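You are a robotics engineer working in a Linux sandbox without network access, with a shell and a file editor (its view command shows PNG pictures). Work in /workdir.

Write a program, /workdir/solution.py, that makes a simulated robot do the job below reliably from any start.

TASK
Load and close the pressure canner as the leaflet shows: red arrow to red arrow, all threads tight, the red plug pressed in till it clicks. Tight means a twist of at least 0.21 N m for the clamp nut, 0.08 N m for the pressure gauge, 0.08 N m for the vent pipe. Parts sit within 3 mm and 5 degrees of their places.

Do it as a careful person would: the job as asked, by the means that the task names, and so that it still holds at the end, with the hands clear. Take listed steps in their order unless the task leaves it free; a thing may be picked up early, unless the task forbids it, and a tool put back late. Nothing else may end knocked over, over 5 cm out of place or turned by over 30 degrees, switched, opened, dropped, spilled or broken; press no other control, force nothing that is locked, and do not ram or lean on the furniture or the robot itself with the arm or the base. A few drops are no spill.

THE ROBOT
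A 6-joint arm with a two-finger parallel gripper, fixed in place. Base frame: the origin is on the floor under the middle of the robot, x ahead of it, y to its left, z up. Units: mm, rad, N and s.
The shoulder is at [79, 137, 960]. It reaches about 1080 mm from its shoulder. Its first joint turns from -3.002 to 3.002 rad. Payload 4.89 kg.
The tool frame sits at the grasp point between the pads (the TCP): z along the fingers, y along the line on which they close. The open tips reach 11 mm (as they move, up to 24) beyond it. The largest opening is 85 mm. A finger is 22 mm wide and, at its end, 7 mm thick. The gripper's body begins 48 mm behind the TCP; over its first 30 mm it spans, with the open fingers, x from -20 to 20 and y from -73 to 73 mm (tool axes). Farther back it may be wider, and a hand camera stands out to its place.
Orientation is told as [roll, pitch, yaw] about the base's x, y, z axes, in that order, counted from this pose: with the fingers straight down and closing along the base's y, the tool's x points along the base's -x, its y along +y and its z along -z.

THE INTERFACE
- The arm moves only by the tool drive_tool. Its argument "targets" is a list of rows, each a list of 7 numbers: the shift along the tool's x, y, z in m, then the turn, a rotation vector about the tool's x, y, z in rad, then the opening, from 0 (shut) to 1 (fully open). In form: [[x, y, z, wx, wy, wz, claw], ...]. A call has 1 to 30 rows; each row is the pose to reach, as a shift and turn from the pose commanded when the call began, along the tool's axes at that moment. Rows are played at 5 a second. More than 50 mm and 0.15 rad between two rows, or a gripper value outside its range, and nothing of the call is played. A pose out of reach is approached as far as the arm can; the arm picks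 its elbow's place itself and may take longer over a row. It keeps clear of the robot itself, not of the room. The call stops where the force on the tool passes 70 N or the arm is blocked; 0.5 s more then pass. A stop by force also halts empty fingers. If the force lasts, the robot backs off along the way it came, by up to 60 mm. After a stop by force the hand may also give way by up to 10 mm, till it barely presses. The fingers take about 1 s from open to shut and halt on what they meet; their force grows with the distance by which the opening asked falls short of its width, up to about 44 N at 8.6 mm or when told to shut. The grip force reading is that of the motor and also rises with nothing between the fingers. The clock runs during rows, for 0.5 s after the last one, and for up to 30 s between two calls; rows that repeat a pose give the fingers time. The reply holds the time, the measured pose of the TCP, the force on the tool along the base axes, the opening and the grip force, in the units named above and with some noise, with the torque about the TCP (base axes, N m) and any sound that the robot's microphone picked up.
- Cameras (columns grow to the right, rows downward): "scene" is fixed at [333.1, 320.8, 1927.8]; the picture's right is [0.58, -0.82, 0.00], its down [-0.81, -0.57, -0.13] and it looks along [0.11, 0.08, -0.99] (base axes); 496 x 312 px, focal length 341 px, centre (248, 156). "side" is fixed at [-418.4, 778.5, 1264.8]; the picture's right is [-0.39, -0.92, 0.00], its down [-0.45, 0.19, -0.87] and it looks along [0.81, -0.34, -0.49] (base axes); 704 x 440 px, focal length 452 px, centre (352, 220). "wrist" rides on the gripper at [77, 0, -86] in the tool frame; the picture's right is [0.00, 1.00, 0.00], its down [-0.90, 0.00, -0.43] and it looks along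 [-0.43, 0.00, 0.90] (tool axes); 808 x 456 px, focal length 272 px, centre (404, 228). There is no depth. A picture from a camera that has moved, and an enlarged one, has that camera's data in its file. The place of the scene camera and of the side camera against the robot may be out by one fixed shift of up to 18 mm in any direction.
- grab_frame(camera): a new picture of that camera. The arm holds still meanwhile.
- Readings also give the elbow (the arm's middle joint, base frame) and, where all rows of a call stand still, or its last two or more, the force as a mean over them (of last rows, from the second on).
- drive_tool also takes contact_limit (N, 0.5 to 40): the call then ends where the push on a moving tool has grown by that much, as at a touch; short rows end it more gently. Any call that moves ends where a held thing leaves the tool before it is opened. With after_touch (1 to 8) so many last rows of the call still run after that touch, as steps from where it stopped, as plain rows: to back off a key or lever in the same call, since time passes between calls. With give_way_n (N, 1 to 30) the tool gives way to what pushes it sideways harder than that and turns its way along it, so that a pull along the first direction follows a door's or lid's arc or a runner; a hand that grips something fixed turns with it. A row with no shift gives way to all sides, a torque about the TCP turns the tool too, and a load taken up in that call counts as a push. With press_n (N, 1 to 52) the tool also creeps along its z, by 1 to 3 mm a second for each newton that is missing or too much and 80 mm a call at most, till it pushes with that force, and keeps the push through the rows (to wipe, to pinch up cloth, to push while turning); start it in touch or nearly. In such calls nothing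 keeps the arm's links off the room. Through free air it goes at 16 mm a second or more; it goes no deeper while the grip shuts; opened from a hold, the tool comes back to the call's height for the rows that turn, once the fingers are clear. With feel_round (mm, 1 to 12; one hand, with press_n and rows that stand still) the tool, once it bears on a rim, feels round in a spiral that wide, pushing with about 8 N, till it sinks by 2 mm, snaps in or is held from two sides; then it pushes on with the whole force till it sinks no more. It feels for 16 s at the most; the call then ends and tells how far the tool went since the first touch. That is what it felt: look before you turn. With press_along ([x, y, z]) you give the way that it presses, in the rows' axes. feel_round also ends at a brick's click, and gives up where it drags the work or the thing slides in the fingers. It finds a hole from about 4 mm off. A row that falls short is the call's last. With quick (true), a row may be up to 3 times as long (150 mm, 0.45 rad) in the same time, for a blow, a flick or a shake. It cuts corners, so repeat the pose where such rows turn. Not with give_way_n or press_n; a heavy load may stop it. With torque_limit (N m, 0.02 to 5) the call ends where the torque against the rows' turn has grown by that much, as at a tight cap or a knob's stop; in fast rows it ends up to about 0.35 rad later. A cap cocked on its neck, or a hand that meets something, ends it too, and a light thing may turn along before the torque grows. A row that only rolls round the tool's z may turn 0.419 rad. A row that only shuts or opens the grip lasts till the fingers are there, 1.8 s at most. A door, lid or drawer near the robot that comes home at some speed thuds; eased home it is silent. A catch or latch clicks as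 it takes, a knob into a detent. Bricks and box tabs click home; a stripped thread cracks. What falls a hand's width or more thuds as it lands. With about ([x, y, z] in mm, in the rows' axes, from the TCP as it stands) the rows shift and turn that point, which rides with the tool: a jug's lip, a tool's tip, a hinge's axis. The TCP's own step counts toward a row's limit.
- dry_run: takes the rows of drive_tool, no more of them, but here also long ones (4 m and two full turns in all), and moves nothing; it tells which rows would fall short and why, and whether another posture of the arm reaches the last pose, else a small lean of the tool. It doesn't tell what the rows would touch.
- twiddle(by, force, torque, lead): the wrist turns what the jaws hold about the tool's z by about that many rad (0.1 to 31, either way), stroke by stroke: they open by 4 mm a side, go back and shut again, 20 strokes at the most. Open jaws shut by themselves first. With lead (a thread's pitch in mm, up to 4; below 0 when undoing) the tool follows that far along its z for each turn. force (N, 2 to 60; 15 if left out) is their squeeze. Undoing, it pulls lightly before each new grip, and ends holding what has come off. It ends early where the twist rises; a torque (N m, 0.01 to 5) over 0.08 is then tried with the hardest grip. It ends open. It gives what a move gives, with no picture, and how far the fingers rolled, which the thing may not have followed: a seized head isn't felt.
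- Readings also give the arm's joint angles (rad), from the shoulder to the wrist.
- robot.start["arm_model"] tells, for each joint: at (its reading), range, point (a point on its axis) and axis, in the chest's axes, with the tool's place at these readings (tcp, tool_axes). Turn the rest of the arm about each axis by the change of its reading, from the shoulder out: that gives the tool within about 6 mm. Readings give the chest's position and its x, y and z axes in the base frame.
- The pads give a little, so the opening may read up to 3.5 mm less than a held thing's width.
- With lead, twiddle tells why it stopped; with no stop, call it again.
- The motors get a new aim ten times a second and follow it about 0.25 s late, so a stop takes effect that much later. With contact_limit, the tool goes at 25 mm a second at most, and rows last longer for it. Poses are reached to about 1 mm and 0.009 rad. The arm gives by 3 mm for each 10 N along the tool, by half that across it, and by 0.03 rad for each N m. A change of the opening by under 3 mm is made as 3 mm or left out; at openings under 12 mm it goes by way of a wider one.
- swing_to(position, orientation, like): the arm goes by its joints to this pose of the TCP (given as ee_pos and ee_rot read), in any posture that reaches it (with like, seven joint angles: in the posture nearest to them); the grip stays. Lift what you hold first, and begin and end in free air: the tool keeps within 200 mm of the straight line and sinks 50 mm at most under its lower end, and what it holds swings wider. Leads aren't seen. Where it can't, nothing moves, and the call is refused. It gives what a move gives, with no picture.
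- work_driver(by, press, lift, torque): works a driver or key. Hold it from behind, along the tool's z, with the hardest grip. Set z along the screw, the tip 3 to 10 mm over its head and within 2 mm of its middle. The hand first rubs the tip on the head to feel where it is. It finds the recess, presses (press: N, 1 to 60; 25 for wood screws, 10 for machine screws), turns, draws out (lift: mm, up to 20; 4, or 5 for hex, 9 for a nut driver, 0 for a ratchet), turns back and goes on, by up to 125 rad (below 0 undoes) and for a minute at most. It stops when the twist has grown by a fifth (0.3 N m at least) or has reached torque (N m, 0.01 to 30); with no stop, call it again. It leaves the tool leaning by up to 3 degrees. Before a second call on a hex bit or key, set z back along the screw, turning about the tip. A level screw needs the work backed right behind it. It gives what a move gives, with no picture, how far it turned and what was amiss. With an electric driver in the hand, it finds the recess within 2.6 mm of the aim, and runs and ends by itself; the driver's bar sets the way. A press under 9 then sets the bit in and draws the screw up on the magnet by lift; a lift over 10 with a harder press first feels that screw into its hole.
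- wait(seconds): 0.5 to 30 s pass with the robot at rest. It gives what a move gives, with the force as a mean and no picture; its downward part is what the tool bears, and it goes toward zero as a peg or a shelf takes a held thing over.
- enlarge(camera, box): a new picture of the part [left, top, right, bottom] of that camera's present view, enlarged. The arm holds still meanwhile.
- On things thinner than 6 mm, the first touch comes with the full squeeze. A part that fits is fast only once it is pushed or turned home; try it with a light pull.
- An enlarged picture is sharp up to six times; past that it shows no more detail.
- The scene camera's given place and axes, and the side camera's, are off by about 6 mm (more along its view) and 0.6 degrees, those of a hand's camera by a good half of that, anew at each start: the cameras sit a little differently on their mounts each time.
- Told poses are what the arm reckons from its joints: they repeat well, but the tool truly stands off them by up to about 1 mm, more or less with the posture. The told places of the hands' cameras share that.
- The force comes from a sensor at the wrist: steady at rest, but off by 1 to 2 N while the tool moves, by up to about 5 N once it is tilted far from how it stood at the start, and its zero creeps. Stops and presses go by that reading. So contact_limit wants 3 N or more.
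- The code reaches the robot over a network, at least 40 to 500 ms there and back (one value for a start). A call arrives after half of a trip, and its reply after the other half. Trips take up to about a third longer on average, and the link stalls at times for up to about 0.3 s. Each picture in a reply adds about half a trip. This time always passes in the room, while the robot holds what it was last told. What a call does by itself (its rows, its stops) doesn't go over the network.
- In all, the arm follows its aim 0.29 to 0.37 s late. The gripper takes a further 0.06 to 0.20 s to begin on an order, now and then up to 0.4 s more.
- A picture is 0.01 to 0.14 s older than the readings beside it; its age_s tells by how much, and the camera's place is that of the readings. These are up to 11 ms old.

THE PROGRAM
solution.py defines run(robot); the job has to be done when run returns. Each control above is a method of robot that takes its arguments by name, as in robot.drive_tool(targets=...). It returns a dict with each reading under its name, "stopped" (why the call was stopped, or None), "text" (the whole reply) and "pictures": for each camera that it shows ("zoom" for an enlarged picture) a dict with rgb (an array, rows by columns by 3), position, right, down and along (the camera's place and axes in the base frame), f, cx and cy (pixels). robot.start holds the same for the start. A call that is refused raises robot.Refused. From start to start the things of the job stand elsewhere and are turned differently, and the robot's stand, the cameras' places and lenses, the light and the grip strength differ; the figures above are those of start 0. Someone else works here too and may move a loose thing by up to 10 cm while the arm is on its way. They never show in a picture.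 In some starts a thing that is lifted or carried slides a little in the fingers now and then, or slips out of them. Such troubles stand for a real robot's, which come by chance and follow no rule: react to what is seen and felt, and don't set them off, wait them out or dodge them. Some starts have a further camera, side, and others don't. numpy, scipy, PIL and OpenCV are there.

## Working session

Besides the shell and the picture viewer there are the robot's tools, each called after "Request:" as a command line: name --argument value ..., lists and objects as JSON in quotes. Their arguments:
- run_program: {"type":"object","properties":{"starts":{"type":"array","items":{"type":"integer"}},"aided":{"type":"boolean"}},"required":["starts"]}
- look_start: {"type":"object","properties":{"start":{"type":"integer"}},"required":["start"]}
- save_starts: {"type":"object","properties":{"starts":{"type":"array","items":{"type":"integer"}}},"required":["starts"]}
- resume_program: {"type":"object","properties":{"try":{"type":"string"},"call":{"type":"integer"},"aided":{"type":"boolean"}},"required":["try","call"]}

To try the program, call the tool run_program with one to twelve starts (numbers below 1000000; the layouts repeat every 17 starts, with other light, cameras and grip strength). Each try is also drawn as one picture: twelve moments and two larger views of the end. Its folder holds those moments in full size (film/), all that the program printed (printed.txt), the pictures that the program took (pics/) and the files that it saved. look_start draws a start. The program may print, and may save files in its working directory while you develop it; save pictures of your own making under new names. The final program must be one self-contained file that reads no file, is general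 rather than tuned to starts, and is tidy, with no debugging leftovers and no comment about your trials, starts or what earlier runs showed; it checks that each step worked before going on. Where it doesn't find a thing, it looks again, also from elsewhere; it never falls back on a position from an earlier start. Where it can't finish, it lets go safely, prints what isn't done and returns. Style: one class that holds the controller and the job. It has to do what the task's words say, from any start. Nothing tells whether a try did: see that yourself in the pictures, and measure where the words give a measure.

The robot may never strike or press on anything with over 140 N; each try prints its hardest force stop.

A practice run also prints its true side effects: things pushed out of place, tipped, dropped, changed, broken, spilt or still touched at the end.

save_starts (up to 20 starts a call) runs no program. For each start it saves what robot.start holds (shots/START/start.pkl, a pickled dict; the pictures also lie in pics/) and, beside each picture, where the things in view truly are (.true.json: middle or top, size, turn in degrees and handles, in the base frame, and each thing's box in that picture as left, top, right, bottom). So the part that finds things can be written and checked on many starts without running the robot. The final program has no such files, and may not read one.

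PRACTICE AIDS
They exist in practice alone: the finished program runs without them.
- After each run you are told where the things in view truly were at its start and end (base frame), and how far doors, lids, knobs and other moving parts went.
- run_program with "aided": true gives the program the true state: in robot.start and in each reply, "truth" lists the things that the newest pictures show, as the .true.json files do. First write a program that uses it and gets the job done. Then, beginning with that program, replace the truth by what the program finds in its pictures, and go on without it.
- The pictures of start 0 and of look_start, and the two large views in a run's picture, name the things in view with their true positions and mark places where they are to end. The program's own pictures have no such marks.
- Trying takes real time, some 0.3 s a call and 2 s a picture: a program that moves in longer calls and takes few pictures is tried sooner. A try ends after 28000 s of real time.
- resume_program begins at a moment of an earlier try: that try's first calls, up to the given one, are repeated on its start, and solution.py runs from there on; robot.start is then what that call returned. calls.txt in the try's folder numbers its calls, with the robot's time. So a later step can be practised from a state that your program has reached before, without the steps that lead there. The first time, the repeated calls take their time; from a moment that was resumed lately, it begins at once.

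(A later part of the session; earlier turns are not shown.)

Request:
run_program --starts '[306,311,312,314,315,317]' --aided false

```text
start 306: the program ran to its end; ended at 1720 s after 806 calls; force stops 0; side effects: none; picture: runs/024_start306/film.png
truly, at the start (base frame, mm): canner pot middle [514.0, 494.0, 800.0], turned -44.0 degrees; jar rack middle [725.0, 345.0, 779.0], turned -51.0 degrees; small relish jar middle [465.0, 281.0, 770.0], turned -38.0 degrees; small relish jar middle [606.0, 155.0, 770.0], turned 6.0 degrees; small relish jar middle [668.0, 89.0, 770.0], turned -95.0 degrees; small relish jar middle [796.0, 49.0, 770.0], turned -3.0 degrees; canner lid middle [292.0, 680.0, 761.0], turned -49.0 degrees; regulator weight middle [574.0, 697.0, 748.0], turned -154.0 degrees; clamp nut middle [48.0, 745.0, 743.0], turned 107.0 degrees; clamp nut middle [223.0, 534.0, 743.0], turned 115.0 degrees; clamp nut middle [287.0, 451.0, 743.0], turned -170.0 degrees; clamp nut middle [420.0, 366.0, 743.0], turned 88.0 degrees; pressure gauge middle [926.0, 250.0, 756.0], turned 148.0 degrees; vent pipe middle [732.0, 151.0, 745.0], turned -130.0 degrees; safety plug middle [639.0, 245.0, 746.0], turned 5.0 degrees; fittings holder middle [817.0, 237.0, 745.0], turned -45.0 degrees
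truly, at the end (base frame, mm): canner pot middle [514.0, 494.0, 800.0], turned -45.0 degrees; jar rack middle [522.0, 502.0, 785.0], turned -45.0 degrees; small relish jar middle [522.0, 555.0, 781.0], turned 30.0 degrees; small relish jar middle [470.0, 503.0, 781.0], turned 14.0 degrees; small relish jar middle [523.0, 450.0, 781.0], turned -178.0 degrees; small relish jar middle [575.0, 503.0, 781.0], turned 4.0 degrees; canner lid middle [523.0, 502.0, 859.0], turned -45.0 degrees; regulator weight middle [540.0, 441.0, 897.0], turned -116.0 degrees; clamp nut middle [523.0, 383.0, 858.0], turned 35.0 degrees; clamp nut middle [522.0, 621.0, 858.0], turned 80.0 degrees; clamp nut middle [641.0, 502.0, 858.0], turned 140.0 degrees; clamp nut middle [403.0, 502.0, 858.0], turned 90.0 degrees; pressure gauge middle [568.0, 547.0, 879.0], turned -174.0 degrees; vent pipe middle [540.0, 440.0, 880.0], turned -143.0 degrees; safety plug middle [461.0, 519.0, 868.0], turned 28.0 degrees; leaflet middle [804.0, 699.0, 868.0], turned -49.0 degrees
#280 Trying again: the nut has been moved.
#805 The canner is loaded and closed.

start 311: the program ran to its end; ended at 1807 s after 862 calls; force stops 0; side effects: none; picture: runs/024_start311/film.png
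truly, at the start (base frame, mm): canner pot middle [519.0, 622.0, 800.0], turned -47.0 degrees; jar rack middle [659.0, 386.0, 779.0], turned -53.0 degrees; small relish jar middle [474.0, 319.0, 770.0], turned 62.0 degrees; small relish jar middle [588.0, 225.0, 770.0], turned 43.0 degrees; small relish jar middle [655.0, 172.0, 770.0], turned 102.0 degrees; small relish jar middle [974.0, 390.0, 770.0], turned -126.0 degrees; canner lid middle [285.0, 846.0, 761.0], turned -59.0 degrees; regulator weight middle [540.0, 283.0, 748.0], turned 141.0 degrees; clamp nut middle [252.0, 540.0, 743.0], turned 77.0 degrees; clamp nut middle [52.0, 740.0, 743.0], turned -69.0 degrees; clamp nut middle [408.0, 400.0, 743.0], turned 12.0 degrees; clamp nut middle [175.0, 640.0, 743.0], turned 110.0 degrees; pressure gauge middle [799.0, 180.0, 756.0], turned 41.0 degrees; vent pipe middle [917.0, 432.0, 745.0], turned 72.0 degrees; safety plug middle [763.0, 575.0, 746.0], turned 80.0 degrees
truly, at the end (base frame, mm): canner pot middle [519.0, 621.0, 800.0], turned -47.0 degrees; jar rack middle [528.0, 629.0, 785.0], turned -48.0 degrees; small relish jar middle [531.0, 680.0, 781.0], turned 126.0 degrees; small relish jar middle [477.0, 631.0, 781.0], turned 33.0 degrees; small relish jar middle [527.0, 576.0, 781.0], turned 180.0 degrees; small relish jar middle [581.0, 626.0, 781.0], turned -135.0 degrees; canner lid middle [528.0, 629.0, 859.0], turned -47.0 degrees; regulator weight middle [542.0, 566.0, 897.0], turned 158.0 degrees; clamp nut middle [409.0, 634.0, 858.0], turned 60.0 degrees; clamp nut middle [523.0, 510.0, 858.0], turned -140.0 degrees; clamp nut middle [647.0, 624.0, 858.0], turned -29.0 degrees; clamp nut middle [533.0, 748.0, 858.0], turned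 49.0 degrees; pressure gauge middle [575.0, 672.0, 879.0], turned 87.0 degrees; vent pipe middle [542.0, 566.0, 880.0], turned 158.0 degrees; safety plug middle [467.0, 648.0, 868.0], turned 100.0 degrees; leaflet middle [689.0, 890.0, 868.0], turned -50.0 degrees
#41 Trying again: the rack has been moved.
#62 Trying again: the rack slipped out of the fingers.
#83 Trying again: the rack slipped out of the fingers.
#861 The canner is loaded and closed.

start 312: the program ran to its end; ended at 1602 s after 803 calls; force stops 0; side effects: none; picture: runs/024_start312/film.png
truly, at the start (base frame, mm): canner pot middle [402.0, 575.0, 800.0], turned -137.0 degrees; jar rack middle [572.0, 391.0, 779.0], turned -42.0 degrees; small relish jar middle [448.0, 311.0, 770.0], turned -36.0 degrees; small relish jar middle [296.0, 387.0, 770.0], turned -81.0 degrees; small relish jar middle [699.0, 108.0, 770.0], turned 43.0 degrees; small relish jar middle [487.0, 171.0, 770.0], turned -68.0 degrees; canner lid middle [154.0, 831.0, 761.0], turned 51.0 degrees; regulator weight middle [253.0, 455.0, 748.0], turned -81.0 degrees; clamp nut middle [-57.0, 731.0, 743.0], turned 106.0 degrees; clamp nut middle [265.0, 718.0, 743.0], turned 5.0 degrees; clamp nut middle [95.0, 649.0, 743.0], turned -41.0 degrees; clamp nut middle [191.0, 538.0, 743.0], turned -36.0 degrees; pressure gauge middle [730.0, 182.0, 756.0], turned 121.0 degrees; vent pipe middle [761.0, 236.0, 745.0], turned 164.0 degrees; safety plug middle [407.0, 226.0, 746.0], turned 75.0 degrees; fittings holder middle [711.0, 272.0, 745.0], turned -45.0 degrees
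truly, at the end (base frame, mm): canner pot middle [401.0, 575.0, 800.0], turned -138.0 degrees; jar rack middle [410.0, 566.0, 785.0], turned -48.0 degrees; small relish jar middle [358.0, 568.0, 781.0], turned 104.0 degrees; small relish jar middle [461.0, 564.0, 781.0], turned -107.0 degrees; small relish jar middle [407.0, 514.0, 781.0], turned 123.0 degrees; small relish jar middle [412.0, 618.0, 781.0], turned 12.0 degrees; canner lid middle [409.0, 567.0, 859.0], turned -138.0 degrees; regulator weight middle [347.0, 554.0, 897.0], turned -75.0 degrees; clamp nut middle [528.0, 560.0, 858.0], turned -1.0 degrees; clamp nut middle [290.0, 571.0, 858.0], turned -52.0 degrees; clamp nut middle [415.0, 685.0, 858.0], turned -80.0 degrees; clamp nut middle [404.0, 447.0, 858.0], turned -95.0 degrees; pressure gauge middle [452.0, 520.0, 879.0], turned 117.0 degrees; vent pipe middle [346.0, 553.0, 880.0], turned -129.0 degrees; safety plug middle [428.0, 628.0, 868.0], turned 110.0 degrees; leaflet middle [649.0, 712.0, 868.0], turned -47.0 degrees
#154 Trying again: the jar has been moved.
#802 The canner is loaded and closed.

start 314: the program ran to its end; ended at 1698 s after 828 calls; force stops 0; side effects: none; picture: runs/024_start314/film.png
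truly, at the start (base frame, mm): canner pot middle [542.0, 459.0, 800.0], turned -42.0 degrees; jar rack middle [740.0, 289.0, 779.0], turned -41.0 degrees; small relish jar middle [513.0, 238.0, 770.0], turned 20.0 degrees; small relish jar middle [617.0, 195.0, 770.0], turned -24.0 degrees; small relish jar middle [707.0, 81.0, 770.0], turned 41.0 degrees; small relish jar middle [949.0, 123.0, 770.0], turned -78.0 degrees; canner lid middle [356.0, 718.0, 761.0], turned -145.0 degrees; regulator weight middle [289.0, 520.0, 748.0], turned -129.0 degrees; clamp nut middle [217.0, 570.0, 743.0], turned -63.0 degrees; clamp nut middle [172.0, 640.0, 743.0], turned 55.0 degrees; clamp nut middle [374.0, 360.0, 743.0], turned -151.0 degrees; clamp nut middle [131.0, 751.0, 743.0], turned 82.0 degrees; pressure gauge middle [795.0, 49.0, 756.0], turned -82.0 degrees; vent pipe middle [599.0, 99.0, 745.0], turned 140.0 degrees; safety plug middle [955.0, 316.0, 746.0], turned 64.0 degrees
truly, at the end (base frame, mm): canner pot middle [542.0, 459.0, 800.0], turned -42.0 degrees; jar rack middle [550.0, 468.0, 785.0], turned -42.0 degrees; small relish jar middle [547.0, 520.0, 781.0], turned 90.0 degrees; small relish jar middle [498.0, 467.0, 781.0], turned -17.0 degrees; small relish jar middle [553.0, 416.0, 781.0], turned -38.0 degrees; small relish jar middle [602.0, 471.0, 781.0], turned -68.0 degrees; canner lid middle [549.0, 468.0, 859.0], turned -42.0 degrees; regulator weight middle [570.0, 407.0, 897.0], turned -163.0 degrees; clamp nut middle [431.0, 462.0, 858.0], turned -107.0 degrees; clamp nut middle [544.0, 587.0, 858.0], turned 1.0 degrees; clamp nut middle [668.0, 474.0, 858.0], turned -167.0 degrees; clamp nut middle [555.0, 349.0, 858.0], turned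 -17.0 degrees; pressure gauge middle [593.0, 516.0, 879.0], turned -24.0 degrees; vent pipe middle [569.0, 407.0, 880.0], turned -20.0 degrees; safety plug middle [487.0, 482.0, 868.0], turned 89.0 degrees; leaflet middle [777.0, 571.0, 868.0], turned -46.0 degrees
#98 Trying again: the jar slipped out of the fingers.
#827 The canner is loaded and closed.

start 315: the program ran to its end; ended at 1710 s after 881 calls; force stops 0; side effects: none; picture: runs/024_start315/film.png
truly, at the start (base frame, mm): canner pot middle [553.0, 611.0, 800.0], turned -128.0 degrees; jar rack middle [807.0, 468.0, 779.0], turned -60.0 degrees; small relish jar middle [565.0, 332.0, 770.0], turned -144.0 degrees; small relish jar middle [653.0, 364.0, 770.0], turned 140.0 degrees; small relish jar middle [781.0, 187.0, 770.0], turned 169.0 degrees; small relish jar middle [955.0, 268.0, 770.0], turned -164.0 degrees; canner lid middle [306.0, 861.0, 761.0], turned -122.0 degrees; regulator weight middle [418.0, 477.0, 748.0], turned 55.0 degrees; clamp nut middle [520.0, 812.0, 743.0], turned -140.0 degrees; clamp nut middle [160.0, 728.0, 743.0], turned -27.0 degrees; clamp nut middle [74.0, 792.0, 743.0], turned 75.0 degrees; clamp nut middle [234.0, 662.0, 743.0], turned -115.0 degrees; pressure gauge middle [1012.0, 387.0, 756.0], turned 0.0 degrees; vent pipe middle [608.0, 240.0, 745.0], turned 23.0 degrees; safety plug middle [704.0, 259.0, 746.0], turned -118.0 degrees
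truly, at the end (base frame, mm): canner pot middle [553.0, 611.0, 800.0], turned -129.0 degrees; jar rack middle [562.0, 604.0, 785.0], turned -39.0 degrees; small relish jar middle [615.0, 609.0, 781.0], turned -146.0 degrees; small relish jar middle [557.0, 656.0, 781.0], turned -147.0 degrees; small relish jar middle [510.0, 598.0, 781.0], turned 167.0 degrees; small relish jar middle [567.0, 553.0, 781.0], turned 120.0 degrees; canner lid middle [562.0, 604.0, 859.0], turned -129.0 degrees; regulator weight middle [503.0, 581.0, 897.0], turned 53.0 degrees; clamp nut middle [444.0, 591.0, 858.0], turned -162.0 degrees; clamp nut middle [550.0, 722.0, 858.0], turned -86.0 degrees; clamp nut middle [681.0, 616.0, 858.0], turned 6.0 degrees; clamp nut middle [575.0, 485.0, 858.0], turned -173.0 degrees; pressure gauge middle [612.0, 564.0, 879.0], turned -1.0 degrees; vent pipe middle [502.0, 581.0, 880.0], turned -126.0 degrees; safety plug middle [572.0, 667.0, 868.0], turned -90.0 degrees; leaflet middle [709.0, 874.0, 868.0], turned -55.0 degrees
#200 Trying again: the lid slipped out of the fingers.
#880 The canner is loaded and closed.

start 317: the program ran to its end; ended at 1995 s after 921 calls; force stops 0; side effects: none; picture: runs/024_start317/film.png
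truly, at the start (base frame, mm): canner pot middle [467.0, 534.0, 800.0], turned -42.0 degrees; jar rack middle [701.0, 340.0, 779.0], turned -40.0 degrees; small relish jar middle [529.0, 303.0, 770.0], turned -60.0 degrees; small relish jar middle [638.0, 202.0, 770.0], turned -51.0 degrees; small relish jar middle [713.0, 123.0, 770.0], turned -52.0 degrees; small relish jar middle [901.0, 113.0, 770.0], turned -132.0 degrees; canner lid middle [290.0, 823.0, 761.0], turned 120.0 degrees; regulator weight middle [343.0, 419.0, 748.0], turned -35.0 degrees; clamp nut middle [227.0, 556.0, 743.0], turned -67.0 degrees; clamp nut middle [155.0, 569.0, 743.0], turned -179.0 degrees; clamp nut middle [114.0, 631.0, 743.0], turned 40.0 degrees; clamp nut middle [282.0, 447.0, 743.0], turned -16.0 degrees; pressure gauge middle [987.0, 349.0, 751.0], turned 102.0 degrees; vent pipe middle [804.0, 432.0, 745.0], turned 112.0 degrees; safety plug middle [535.0, 153.0, 746.0], turned 136.0 degrees
truly, at the end (base frame, mm): canner pot middle [467.0, 534.0, 800.0], turned -42.0 degrees; jar rack middle [475.0, 543.0, 785.0], turned -41.0 degrees; small relish jar middle [473.0, 595.0, 781.0], turned 10.0 degrees; small relish jar middle [423.0, 540.0, 781.0], turned -37.0 degrees; small relish jar middle [479.0, 491.0, 781.0], turned -129.0 degrees; small relish jar middle [527.0, 546.0, 781.0], turned -121.0 degrees; canner lid middle [475.0, 542.0, 859.0], turned -42.0 degrees; regulator weight middle [496.0, 480.0, 897.0], turned -121.0 degrees; clamp nut middle [469.0, 661.0, 858.0], turned -120.0 degrees; clamp nut middle [356.0, 536.0, 858.0], turned 126.0 degrees; clamp nut middle [482.0, 424.0, 858.0], turned -35.0 degrees; clamp nut middle [594.0, 549.0, 858.0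], turned -67.0 degrees; pressure gauge middle [518.0, 590.0, 879.0], turned 87.0 degrees; vent pipe middle [496.0, 481.0, 880.0], turned -108.0 degrees; safety plug middle [413.0, 554.0, 868.0], turned 177.0 degrees; leaflet middle [725.0, 734.0, 868.0], turned -40.0 degrees
#45 Trying again: the rack slipped out of the fingers.
#149 Trying again: the jar slipped out of the fingers.
#864 Trying again: the weight slipped out of the fingers.
#885 Trying again: the weight slipped out of the fingers.
#920 The canner is loaded and closed.
```

```bash
cd /workdir && ls && wc -l src/*.py solution.py && cat lg.sh
```

```text
build.py
cal.pkl
dev.py
dims.py
dims2.py
dims3.py
e0.txt
e1.py
e1.txt
e2.py
e3.py
e4.py
e5.py
e_new.txt
e_old.txt
leaf.py
lg.sh
lib.py
lib2.py
load.py
m.py
mont.py
motion.py
pics
runs
samples.npy
shots
snap.py
solution.py
src
src_ctx6
src_ctx7
src_old
start0
sub.py
t10.py
t7.py
t8.py
t9.py
t_a.py
t_bias.py
t_c.py
t_cal.py
t_col.py
t_crop.py
t_det.py
t_elbow.py
t_eval.py
t_g.py
t_one.py
t_plan.py
t_plan2.py
t_prof.py
t_reg.py
t_samples.py
t_slide.py
t_stat.py
t_stop.py
t_sum.py
t_tone.py
t_tone2.py
t_under.py
t_view.py
t_x.py
t_y.py
tri.py
truths.py
tw.py
v
vw.py
x_drop.py
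x_drop2.py
x_dry.py
x_nuts.py
x_rack.py
x_rests.py
x_snap.py
x_strip.py
    13 src/0_head.py
    79 src/a_geometry.py
   101 src/b_shapes.py
   135 src/c_parts.py
   162 src/d_vision.py
   247 src/e_detect.py
   215 src/f_arm.py
   330 src/g_eyes.py
   498 src/h_job.py
  1873 solution.py
  3653 total
#!/bin/bash
# lg.sh run from_pattern nlines
sed -e 's/"joints allow[^"]*",* *//; s/\[\]$//; s/stopped in row \([0-9]*\): the \([a-z]*\)[^[]*/STOP\1 \2 /' runs/$1/log.txt | grep -A$3 -m1 -- "$2" | cut -c1-220
```

```bash
cd /workdir && cat src/0_head.py src/f_arm.py src/h_job.py
```

```text
"""Loads and closes a pressure canner with one arm, guided by the wrist camera and the force sensor.

Every part has a small model of its edges and colours. The models are fitted to pictures to find the parts, to see
how they sit in the fingers and to check them in their places. Lengths are in mm, angles in rad. A frame is a 4 x 4
pose. A step that goes wrong raises RuntimeError and is tried again from a fresh look.
"""
from functools import lru_cache

import cv2
import numpy as np
from scipy.spatial import ConvexHull
from scipy.spatial.transform import Rotation



BENCH_HEIGHT = 735.0   # nominal; it is measured at each start
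ROLL_LIMIT = 2.9
STEEPEST = -0.55   # the fingers point downward at least by this share of their length
ELBOW_BACK = 60.0   # how far the elbow may lean back over the shoulder
FARTHEST = 1120.0   # nothing that is farther from the shoulder can be a part of the job
STAND_OFF = 40.0
VANTAGES = ((0.0, 0.0), (0.35, 0.3), (-0.35, 0.15))   # the rolls and leans by which repeated looks differ


class CannerLoader:
    """The controller and the job.

    A thing is a dict with its kind, its frame and its state: loose, held, seated (put in its place) or fitted."""

    def __init__(self, robot):
        self.robot, self.reply = robot, robot.start
        self.aim, self.opening = self.tool(), FULL_OPENING
        model = robot.start["arm_model"]
        points, axes = np.array(model["point"]), np.array(model["axis"])
        self.hub = points[0] + robot.start["chest position"]
        self.links = [np.linalg.norm(np.cross(points[b] - points[a], axes[1])) for a, b in ((1, 3), (3, 4))]
        self.side_offset = (model["tcp"] - points[0]) @ axes[1]
        self.wrist_offset = abs((points[6] - points[5]) @ axes[5])
        self.hand_length = (model["tcp"] - points[5]) @ axes[6]
        self.table_z, self.table_colour = BENCH_HEIGHT, None
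        self.wide_view = self.view_of(robot.start["pictures"]["wrist"])
        self.camera = inverse(self.aim) @ self.wide_view["frame"]
        self.mount = np.eye(4)
        self.things, self.held, self.lost_at, self.clicked, self.misses = [], None, None, False, 0
        self.survey_points, self.bare_spots, self.walls = [], np.empty((0, 3)), np.empty((0, 4))

    # ------------------------------------------------------------ the arm

    def tool(self):
        return pose(self.reply["ee_pos"], Rotation.from_euler("xyz", self.reply["ee_rot"]).as_matrix() @ TOOL_DOWN)

    def wrist(self, position, along):
        """For a TCP and a tool axis: the tool's axes with the last joint at zero, and the wrist's joints."""
        centre = position - self.hand_length * along
        offset = centre - self.hub
        heading = np.arctan2(offset[1], offset[0]) - np.arcsin(min(1, self.side_offset / np.hypot(*offset[:2])))
        side = np.array([-np.sin(heading), np.cos(heading), 0])
        inward = unit(cross(side, along))
        knuckle = centre + self.wrist_offset * inward
        joints = np.array([centre, knuckle, knuckle - self.side_offset * side])
        return np.column_stack([inward, cross(along, inward), along]), joints

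    def margins(self, frame):
        """How far the hand could go outward from a pose, and how far inward before the elbow nears the robot's body."""
        offset, (upper, fore) = self.wrist(frame[:3, 3], frame[:3, 2])[1][2] - self.hub, self.links
        stretch = np.linalg.norm(offset)
        bend = np.arccos(np.clip((upper ** 2 + stretch ** 2 - fore ** 2) / (2 * upper * stretch), -1, 1))
        elbow = upper * np.cos(np.arcsin(offset[2] / stretch) + bend)
        return upper + fore - stretch, min(stretch - 220, elbow + ELBOW_BACK)

    def spare_reach(self, frame):
        return min(self.margins(frame))

    def approachable(self, frame):
        """Whether the hand can also stand back from a pose, and over it."""
        return min(self.spare_reach(frame @ pose(-STAND_OFF * UP)), self.spare_reach(shifted(frame, 30 * UP))) > 8

    def roll_of(self, frame):
        """The last joint's angle in that pose."""
        axes = self.wrist(frame[:3, 3], frame[:3, 2])[0]
        return np.arctan2(frame[:3, 0] @ axes[:, 1], frame[:3, 0] @ axes[:, 0])

    def rolled(self, position, along, roll):
        return spun(pose(position, self.wrist(position, along)[0]), roll)

    def between(self, start, end, shares):
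        """Poses on the way from start to end. The last joint turns evenly and so never meets its stops."""
        rolls = self.roll_of(start), self.roll_of(end)
        blends = [start + share * (end - start) for share in shares]
        return [self.rolled(blend[:3, 3], unit(blend[:3, 2]), rolls[0] + share * (rolls[1] - rolls[0]))
                for blend, share in zip(blends, shares)]

    def row(self, shift=(0, 0, 0), rotation=(0, 0, 0)):
        return [*np.divide(shift, 1000.0).tolist(), *map(float, rotation), float(self.opening / FULL_OPENING)]

    def play(self, rows, end, **options):
        """Plays rows that lead to the pose end. Gives the reason if they were cut short."""
        self.reply = self.robot.drive_tool(targets=rows, **options)
        self.clicked |= any(sound in self.reply["text"].partition("heard")[2] for sound in ("snap", "click"))
        stopped, lag = self.reply["stopped"], inverse(end) @ self.tool()
        astray = (np.linalg.norm(lag[:3, 3]) > 2 + 0.3 * np.linalg.norm(self.reply["ft_force"])
                  or np.linalg.norm(turn_of(lag[:3, :3])) > 0.015 + 0.04 * np.linalg.norm(self.reply["moment"]))
        self.aim = self.tool() if stopped or astray or "press_n" in options else end
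        if self.held and self.reply["width"] < self.held["width"] - 6:
            thing, self.held = self.held, None
            self.lose(thing, self.tool() @ thing["hold"])
            raise RuntimeError(f"the {thing['kind']} slipped out of the fingers")
        return stopped

    def follow(self, path, **options):
        steps = [inverse(self.aim) @ frame for frame in path]
        return self.play([self.row(step[:3, 3], turn_of(step[:3, :3])) for step in steps], path[-1], **options)

    def move(self, goal, tries=3):
        """Goes straight to a pose through free air, starting and ending softly."""
        probes = self.between(self.aim, goal, np.linspace(0, 1, 13))
        angle = 12 * max(np.linalg.norm(turn_of(a[:3, :3].T @ b[:3, :3])) for a, b in zip(probes, probes[1:]))
        pace = max(np.linalg.norm((goal - self.aim)[:3, 3]) / 45, angle / 0.135)
        legs = int(max(pace / 24, angle / 2.8)) + 1
        count = int(pace / legs) + 4
        speeds = np.minimum(np.minimum(np.arange(count), np.arange(count)[::-1]) + 1, 3)
        for end in self.between(self.aim, goal, np.arange(1, legs + 1) / legs):
            stopped = self.follow(self.between(self.aim, end, np.cumsum(speeds) / speeds.sum()))
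            if stopped:
                raise RuntimeError(f"a move was stopped: {stopped}")
        if np.abs(self.aim - goal).max() > 0.012:
            if tries == 1:
                raise RuntimeError("the arm does not get where it is sent")
            self.move(goal, tries - 1)

    def feel_to(self, goal, limit, slow=8.0):
        """Goes straight to a pose, slowly over its last mm, and ends at a touch. Gives whether it touched."""
        length = max(np.linalg.norm((goal - self.aim)[:3, 3]), 0.1)
        slow = min(slow, length)
        marks = np.concatenate([np.linspace(0, length - slow, int((length - slow) / 15) + 2)[1:],
                                np.linspace(length - slow, length, min(int(slow / 1.5), 16) + 2)[1:]])
        return bool(self.follow(self.between(self.aim, goal, marks / length), contact_limit=limit))

    def grip(self, opening):
        """Sets the fingers and gives the width they reach."""
        self.opening = float(np.clip(opening, 0, FULL_OPENING))
        self.play([self.row()] * 2, self.aim)
        return self.reply["width"]

    # ------------------------------------------------------------ keeping clear

    def obstacles(self, but=None):
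        """Upright cylinders (x, y, top, radius) round all that stands in the way."""
        rows = [self.walls]
        for thing in self.things:
            shape, frame = PARTS[thing["kind"]]["shape"], thing["frame"]
            if thing is but or thing is self.held:
                continue
            if frame[2, 2] > 0.99:
                rows.append(carried(shape, frame)["blocks"][:, [0, 1, 3, 4]])
            else:
                radii = np.maximum(shape["edges"][:, 12:], 2)
                rows.append(np.hstack([apply(frame, shape["edges"][:, :3]) + radii * UP, radii]))
        return np.vstack(rows)

    def distances(self, balls, obstacles, horizon=30):
        """How far each ball (x, y, z, radius) is from the table or the nearest obstacle within the horizon."""
        low = np.min(balls[:, :3] - balls[:, 3:], axis=0) - horizon
        high = np.max(balls[:, :3] + balls[:, 3:], axis=0) + horizon
        near = obstacles[obstacles[:, 2] > low[2]]
        near = near[np.all((near[:, :2] + near[:, 3:] > low[:2]) & (near[:, :2] - near[:, 3:] < high[:2]), axis=1)]
        beside = np.sqrt((balls[:, :1] - near[:, 0]) ** 2 + (balls[:, 1:2] - near[:, 1]) ** 2) - near[:, 3]
        above = balls[:, 2:3] - near[:, 2]
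        apart = np.where((beside > 0) & (above > 0), np.sqrt(beside ** 2 + above ** 2), np.maximum(beside, above))
        return np.minimum(apart.min(axis=1, initial=1e3), balls[:, 2] - self.table_z) - balls[:, 3]

    def finger_room(self, frame, opening, obstacles, horizon=30):
        """The room round each of the fingers' pieces in that pose."""
        points = apply(frame, finger_pieces(opening))
        balls = np.insert(points.reshape(-1, 3), 3, 0, axis=1)
        return self.distances(balls, obstacles, horizon).reshape(len(points), -1).min(1)

    def body_room(self, frame, obstacles):
        """The room round the hand's body, the camera and the wrist in that pose."""
        centres = np.vstack([apply(frame, HAND_BALLS[:, :3]), self.wrist(frame[:3, 3], frame[:3, 2])[1]])
        return self.distances(np.column_stack([centres, [*HAND_BALLS[:, 3], 58, 58, 58]]), obstacles)

    def room(self, frame, obstacles):
        """The least room round the hand and its load."""
        rooms = [self.finger_room(frame, self.opening, obstacles), self.body_room(frame, obstacles)]
        if self.held:
            rooms.append(self.distances(table(span(self.held["kind"], frame @ self.held["hold"]), 0), obstacles))
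        return np.concatenate(rooms).min()

    def strain(self, frame, opening, obstacles):
        """How awkward a working pose is: about 0 for an easy one, infinite for an impossible one."""
        if frame[2, 2] > STEEPEST:
            return np.inf
        roll = abs(self.roll_of(frame))
        if roll > ROLL_LIMIT - 0.15 or self.spare_reach(frame) < 12:
            return np.inf
        body = self.body_room(frame, obstacles)
        if body.min() < 3:
            return np.inf
        fingers = self.finger_room(frame, opening, obstacles, horizon=10)
        if fingers.min() < 0.5:
            return np.inf
        return np.sum(ramp(fingers, 10, 0) ** 2) + 3 * np.sum(ramp(body, 30, 0) ** 2) + 0.03 * roll

    def lifted(self, frame, height):
        """The pose raised to that height, and drawn in or pushed out as far as the reach asks."""
        frame = shifted(frame, (height - frame[2, 3]) * UP)
        for _ in range(40):
            outward, inward = self.margins(frame)
            if min(outward, inward) > 8:
                break
            frame = shifted(frame, 4 * np.sign(outward - inward) * unit((frame[:3, 3] - self.hub) * (1, 1, 0)))
        return frame

    def travel(self, goal):
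        """Goes up, across and down to a pose, as low as the things between allow."""
        obstacles = self.obstacles()
        for height in max(self.aim[2, 3], goal[2, 3]) + np.arange(0, 360, 15):
            start, end = self.lifted(self.aim, height), self.lifted(goal, height)
            middle = self.between(start, end, [0.5])[0]
            stops = [start, end] if self.spare_reach(middle) > 0 else [start, self.lifted(middle, height), end]
            count = int(max(gap(start, end) / 20, abs(self.roll_of(start) - self.roll_of(end)) / 0.2)) + 4
            path = (frame for a, b in zip(stops, stops[1:]) for frame in self.between(a, b, np.linspace(0, 1, count)))
            if all(self.room(frame, obstacles) > 22 for frame in path):
                break
        for stop in (*stops, goal):
            if np.abs(stop - self.aim).max() > 0.01:
                self.move(stop)

    # ------------------------------------------------------------ planning a grasp

    def seat(self, kind, number, like=np.eye(4)):
        """The frame of a part in its place, in that of its turns which is nearest to the frame like."""
        spec = SEATS[kind]
        seat = self.fitted(spec["base"])["frame"] @ pose(spec["places"][number])
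        return spun(seat, min(spec.get("turns", [0]), key=lambda spin: abs(wrap(yaw_of(seat) + spin - yaw_of(like)))))

    def seats(self, kind, number):
        """All the frames in which a part may be put into its place."""
        seat = shifted(self.seat(kind, number), SEATS[kind]["rest"] * UP)
        return [spun(seat, spin) for spin in SEATS[kind].get("turns", angles(24))]

    def grasps(self, thing):
        """Ways to take a part, the plainest first: (cost, the tool's frame in the part's, width)."""
        kind, frame = thing["kind"], thing["frame"]
        height, width, lowest = PARTS[kind]["grip"]
        length = hull_points(PARTS[kind]["shape"])[:, 2].max()
        height = min(height, length - 10.5) if frame[2, 2] < -0.99 else height
        level = np.arctan2(frame[2, 1], frame[2, 0])
        flats = PARTS[kind].get("flats", 24)
        spins = np.pi / 2 + np.arange(flats) * 2 * np.pi / flats if abs(frame[2, 2]) > 0.99 else (level, level + np.pi)
        leans = np.radians(np.arange(-180, 180, 5))
        leaning = turn(np.outer(leans, (0, 1, 0))) @ TOOL_DOWN
        grips = [(height, width, axes, lean) for spin in spins for lean, axes in zip(leans, turn(spin * UP) @ leaning)]
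        if abs(frame[2, 2]) < 0.15 and length < 65:
            endwise = [turn([0, np.pi / 2, 0]) @ TOOL_DOWN @ turn(side * np.pi / 2 * UP) for side in (-1, 1)]
            grips += [(length / 2, length, turn((level + lean) * UP) @ axes, np.pi / 2)
                      for axes in endwise for lean in np.radians(np.arange(-50, 51, 5))]
        options = []
        for height, width, axes, lean in grips:
            sideways, _, down = frame[2, :3] @ axes
            if down > -0.6:
                continue
            above_ground = apply(frame, height * UP)[2] - (thing["level"] or self.table_z)
            slants = np.array([np.arccos(min(-down, 1)), abs(lean)])
            plain = np.sum(3 * slants + 2 * slants ** 2 + 1.5 * (slants > 0.04))
            dipping = [(0, 4), (-1, 4)] if 0.5 < np.cos(lean) < 0.85 else []
< truncated lines 268-444 >
..."""
        hold = self.held["hold"]
        if "turns" not in SEATS[self.held["kind"]]:
            now = self.aim @ hold
            seat = pose(seat[:3, 3], turn_between(now[:3, 2], seat[:3, 2]) @ now[:3, :3])
        return seat @ inverse(hold)

    def height_over(self, seat):
        return (self.tool() @ self.held["hold"])[2, 3] - seat[2, 3]

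    def sight_seat(self, kind, over):
        """Measures the base of the held part from where the load does not hide it; over is the hand's pose above it."""
        base = SEATS[kind]["base"]
        if kind in BASES:
            obstacles = self.obstacles()
            sides = [over @ pose((0, side, -20)) for side in (-190, 190)]
            free = [frame for frame in sides if self.spare_reach(frame) >= 20 and self.room(frame, obstacles) >= 22]
            self.travel(min(free or sides, key=lambda frame: gap(frame, self.aim)))
            views = [self.look()]
            self.measure_hold(views[0])
        elif base == "rack":
            self.travel(over)
            views = [self.look()]
        else:
            views = self.look_round(apply(self.fitted("lid")["frame"], BOSS_TOP * UP), 230, 135)
        self.check_canner(views, 1.5)
        self.refit(base, views, 1.0)

    def insert(self, thing, number):
        """Brings the held part over its place, lines it up by sight, lowers it by feel and lets go."""
        kind, spec, self.clicked = thing["kind"], SEATS[thing["kind"]], False
        _, seat = self.best_seat(self.seats(kind, number), thing["grasp"], thing["width"], self.obstacles())
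        rise = (spec["hover"] - spec["rest"]) * UP
        self.sight_seat(kind, shifted(seat @ thing["grasp"], rise))
        sighted = self.seat(kind, number, like=seat)
        seat = sighted if "turns" in spec else pose(sighted[:3, 3], seat[:3, :3])
        self.travel(shifted(seat @ thing["grasp"], spec["hover"] * UP))
        view = self.look()
        if not self.measure_hold(view) and self.misses < 2:
            self.put_aside()
            raise RuntimeError(f"the {kind} was not seen where the fingers should hold it")
        if kind not in BASES:
            self.check_canner([view], 0.01)
        self.aim = self.tool()
        goal = self.tool_for(seat)
        self.move(shifted(goal, (spec["hover"] - 4) * UP))
        error = (goal - self.tool())[:3, 3] * (1, 1, 0)
        self.feel_to(shifted(goal, 0.7 * error + (spec["rest"] - 4) * UP), 6, slow=22)
        first, slack = self.height_over(seat) - spec["rest"], spec.get("slack", 3)
        if first > slack:
            down = (-UP @ self.aim[:3, :3]).tolist()
            self.play([self.row()] * 3, self.aim, press_n=9, feel_round=3, press_along=down)
            if self.height_over(seat) - spec["rest"] > np.clip(first - 2.5, slack, 3):
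                self.move(shifted(self.aim, (spec["hover"] - self.height_over(seat)) * UP))
                raise RuntimeError(f"the {kind} does not go into its place")
        self.release("seated")
        thing.update(number=number, lift=spec["rest"], snug=False)

    # ------------------------------------------------------------ fastening

    def roll_by(self, angle, sink=0.0, step=0.41, **options):
        """Rolls about the tool's axis while sinking along it. Gives whether the roll was cut short."""
        count = int(abs(angle) / step) + 1
        rows = [self.row(share * sink * UP, share * angle * UP) for share in np.arange(1, count + 1) / count]
        return bool(self.play(rows, spun(self.aim @ pose(sink * UP), angle), **options))

    def twist(self):
        """The torque that the tool bears at rest, as a mean of a few readings."""
        return np.mean([self.reply["moment"][2]] + [self.robot.wait(seconds=0.5)["moment"][2] for _ in range(2)])

    def come_from_above(self, thing, height, roll):
        """Brings the open fingers upright round a part that stands in its place, the TCP at that height."""
        goal = self.rolled(np.array([*thing["frame"][:2, 3], height]), -UP, roll)
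        if self.aim[2, 2] > -0.98 or gap(goal, self.aim) > 6 or self.aim[2, 3] > height + 8:
            self.travel(shifted(goal, STAND_OFF * UP))
            self.feel_to(goal, 6)
            if self.tool()[2, 3] > height + 3:
                raise RuntimeError(f"the fingers met something on the way to the {thing['kind']}")
        else:
            square = self.rolled(goal[:3, 3], -UP, self.roll_of(self.aim))
            if np.abs(square - self.aim).max() > 0.05:
                self.move(square)
            self.roll_by(roll - self.roll_of(self.aim))

    def screw(self, thing, target):
        """Turns a threaded part down, stroke by stroke, till it takes the target twist."""
        kind, spec, place = thing["kind"], SEATS[thing["kind"]], thing["frame"][:2, 3]
        width, period = PARTS[kind]["grip"][1], np.radians(PARTS[kind]["period"])
        seat = self.seat(kind, thing["number"])
        square = yaw_of(self.rolled(seat[:3, 3], -UP, 0)) - yaw_of(thing["frame"]) - np.pi / 2
        first = -1.0 if thing["snug"] else -ROLL_LIMIT
        roll, turned = first + (square - first) % period, 0.0
        self.opening = width + 14
        while turned < 2 * np.pi * (spec["rest"] / PITCH + 2):
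            self.come_from_above(thing, seat[2, 3] + thing["lift"] + spec["tips"] + tip_reach(width), roll)
            idle = self.reply["moment"][2]
            if not width - 3.5 < self.grip(width - 5) < width + 4:
                raise RuntimeError(f"the fingers find no {kind} to turn")
            stroke = ROLL_LIMIT - roll
            sink = min(thing["lift"], stroke * PITCH / (2 * np.pi))
            resists = thing["snug"] or self.roll_by(stroke, sink, torque_limit=0.08)
            thing["snug"] = resists and self.tighten(target, idle)
            stroke = self.roll_of(self.aim) - roll
            turned += stroke
            thing["lift"] = max(0, thing["lift"] - stroke * PITCH / (2 * np.pi))
            thing["frame"] = pose((*place, seat[2, 3] + thing["lift"]), turn((yaw_of(self.aim) - np.pi / 2) * UP))
            self.grip(width + 10)
            if thing["snug"]:
                if thing["lift"] > 3:
                    raise RuntimeError(f"the {kind} jams on its thread")
                return self.withdraw()
            roll = -ROLL_LIMIT + (roll + stroke + ROLL_LIMIT) % period
        raise RuntimeError(f"the {kind} does not get tight")

    def tighten(self, target, idle):
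        """Turns on in small steps with the full grip. Gives whether the twist reached the target and most of it stays.

        A little less will do where the fingers begin to ride over the corners, for then they can give no more."""
        narrowest = self.grip(0)
        for step in range(40):
            twist, narrowest = self.reply["moment"][2] - idle, min(narrowest, self.reply["width"])
            riding = self.reply["width"] > narrowest + 0.6
            if twist > target * (0.75 if riding else 1) and self.twist() - idle > 0.58 * target:
                return True
            if self.roll_of(self.aim) > ROLL_LIMIT or (step > 12 and twist < 0.04):
                return False
            self.roll_by(np.clip(0.25 * (target - twist), 0.035, 0.08))
        return False

    def press_home(self, thing):
        """Presses the plug with the shut fingertips till it clicks."""
        seat = self.seat(thing["kind"], thing["number"])
        top = span(thing["kind"], seat)[:, 2].max() + tip_reach(0)
        self.grip(0)
        goal = self.rolled(np.array([*thing["frame"][:2, 3], top]), -UP, self.roll_of(self.aim))
        self.travel(shifted(goal, 15 * UP))
        self.feel_to(goal, 4, slow=15)
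        for force in (20, 35, 50):
            self.play([self.row()] * 12, self.aim, press_n=force)
            if self.clicked:
                thing["frame"] = seat
                return self.withdraw()
        raise RuntimeError("the plug does not click")

    # ------------------------------------------------------------ the job

    def inspect(self, thing):
        """Draws the hand back and looks whether a part sits in its place. One that does not counts as loose again."""
        kind, period = thing["kind"], PARTS[thing["kind"]]["period"]
        self.withdraw()
        self.grip(max(self.opening, 60))
        seat = shifted(self.seat(kind, thing["number"], like=thing["frame"]), thing["lift"] * UP)
        thing["frame"], views = seat, [self.look()]
        for doubtful in (False, True):
            frame, support, _ = fit_turns(self.shape_of([thing], seat), period * (period <= 60), seat, views,
                                          [2, 2, 0.4, 0.02, 0.02, 0.06], (5, 3.5, 2.5, 1.5, 1, 0.7))
            twisted = abs(wrap(yaw_of(frame) - yaw_of(seat))) if kind in BASES else 0
            if support > 0.45 and np.linalg.norm((frame - seat)[:3, 3]) < 2.6 and max(twisted, tilt_of(frame)) < 0.07:
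                place = frame[:2, 3] if kind in BASES else (frame + seat)[:2, 3] / 2
                thing["frame"] = pose((*place, seat[2, 3]), turn(yaw_of(frame) * UP))
                return
            if not doubtful:
                views = self.look_round(middle_of(kind, seat), 230, 135, but=thing)
                self.check_canner(views, 1.5)
                seat = thing["frame"]
        if support > 0.45:
            thing.update(state="loose", frame=frame, level=frame[2, 3])
        else:
            self.lose(thing, seat)
        raise RuntimeError(f"the {kind} does not sit in its place")

    def centre_rack(self):
        """The rack has play in the pot, and a jar may push it aside as it goes in. Slides it back by its knob.

        The hand goes a little farther, by as much as it gives under the drag of the load."""
        rack, (height, width, _) = self.fitted("rack"), PARTS["rack"]["grip"]
        for limit in (1.2, 1.5, 1.8, 2.2):
            views = self.look_round(apply(rack["frame"], height * UP), 230, 135)
            self.check_canner(views, 1.5)
            starts = [spun(rack["frame"], spin) for spin in (-0.05, 0.05)]
            if not (self.refit("pot", views, 1.5) and self.refit("rack", views, 2.5, (5, 3, 2, 1.2, 0.8), starts)):
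                raise RuntimeError("the rack is not seen in the pot")
            seat = self.seat("rack", 0, like=rack["frame"])
            if gap(seat, rack["frame"]) < limit and abs(wrap(yaw_of(seat) - yaw_of(rack["frame"]))) < limit / 35:
                return
            self.opening = width + 12
            roll = wrap(yaw_of(self.rolled(seat[:3, 3], -UP, 0)) - yaw_of(seat), np.pi / 2)
            self.come_from_above(rack, seat[2, 3] + height - 1 + tip_reach(width), roll)
            if not width - 5 < self.grip(0) < width + 4:
                raise RuntimeError("the fingers missed the rack")
            change = pose((*seat[:2, 3], rack["frame"][2, 3]), seat[:3, :3]) @ inverse(rack["frame"])
            give = 0.25 * len(self.borne("rack")) * unit((seat - rack["frame"])[:3, 3] * (1, 1, 0))
            self.move(shifted(change @ self.aim, give))
            self.displace("rack", change)
            self.grip(width + 12)
            self.withdraw()
            self.opening = FULL_OPENING
        raise RuntimeError("the rack does not stay in the middle")

    def back_off(self):
        """Gets the hand clear after a step went wrong."""
        self.aim = self.tool()
        if not self.held:
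            self.grip(min(self.reply["width"] + 10, FULL_OPENING))
        goal = shifted(self.aim, 30 * UP) if self.held else self.aim @ pose(-30 * UP)
        self.move(self.lifted(goal, goal[2, 3]))

    def persist(self, step, *details):
        """Carries out a step, and takes it up again as often as it goes wrong, up to ten times."""
        self.misses = 0
        for attempt in range(10):
            try:
                if attempt:
                    self.back_off()
                return step(*details)
            except (RuntimeError, self.robot.Refused) as trouble:
                print(f"Trying again: {trouble}.")
                self.misses += 1
        raise RuntimeError("a step went wrong ten times")

    def install(self, kind, number):
        """Fetches, seats, fastens and checks one part, from whatever state an earlier attempt left it in."""
        if self.held and self.held["tries"] > 2:
            self.put_aside()
        seated = next((thing for thing in self.things if thing["state"] == "seated"), None)
        thing = self.held or seated or self.fetch(kind, number)
        if self.held:
            thing["tries"] += 1
            self.insert(thing, number)
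        if thing["lift"] == SEATS[kind]["rest"]:
            self.inspect(thing)
        if kind == "plug":
            self.press_home(thing)
        elif SEATS[kind]["rest"]:
            self.screw(thing, SEATS[kind]["twist"])
        thing["state"] = "fitted"

    def clamp(self):
        """Tightens the nuts crosswise and by stages, since each one bears on the others through the lid."""
        nuts = sorted((thing for thing in self.borne() if thing["kind"] == "nut"), key=lambda nut: nut["number"])
        for target in NUT_TWISTS:
            for nut in nuts:
                self.persist(self.screw, nut, target)

    def steps(self):
        """The leaflet's steps. Of the pipe and the gauge, which share a step, the nearer one comes first."""
        kinds, pair = list(SEATS), ("pipe", "gauge")
        nearest = {kind: min(map(self.distance_of, self.candidates(kind)[:1]), default=np.inf) for kind in pair}
        kinds[kinds.index("pipe"):kinds.index("gauge") + 1] = sorted(nearest, key=nearest.get)
        return [(kind, number) for kind in kinds for number in range(len(SEATS[kind]["places"]))]

    def stand_clear(self):
        """Puts down what is still held and lifts the hand away."""
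        if self.held:
            self.put_aside()
        self.aim = self.tool()
        self.move(self.lifted(self.aim, max(self.aim[2, 3], self.table_z + 330)))

    def work(self):
        done = []
        try:
            self.take_stock()
            for kind, number in self.steps():
                self.persist(self.install, kind, number)
                if kind == "jar":
                    self.persist(self.centre_rack)
                if number == len(SEATS[kind]["places"]) - 1:
                    if kind == "nut":
                        self.clamp()
                    done.append(kind)
                    self.forget(*[thing for thing in self.things
                                  if is_small(thing) and set(look_alikes(thing["kind"])) <= set(done)])
            print("The canner is loaded and closed.")
        except (RuntimeError, self.robot.Refused) as trouble:
            print(f"Stopped: {trouble}. Not done: {', '.join(kind for kind in SEATS if kind not in done)}.")
        try:
            self.persist(self.stand_clear)
        except RuntimeError:
            print("The hand could not be brought clear.")


def run(robot):
    CannerLoader(robot).work()
```

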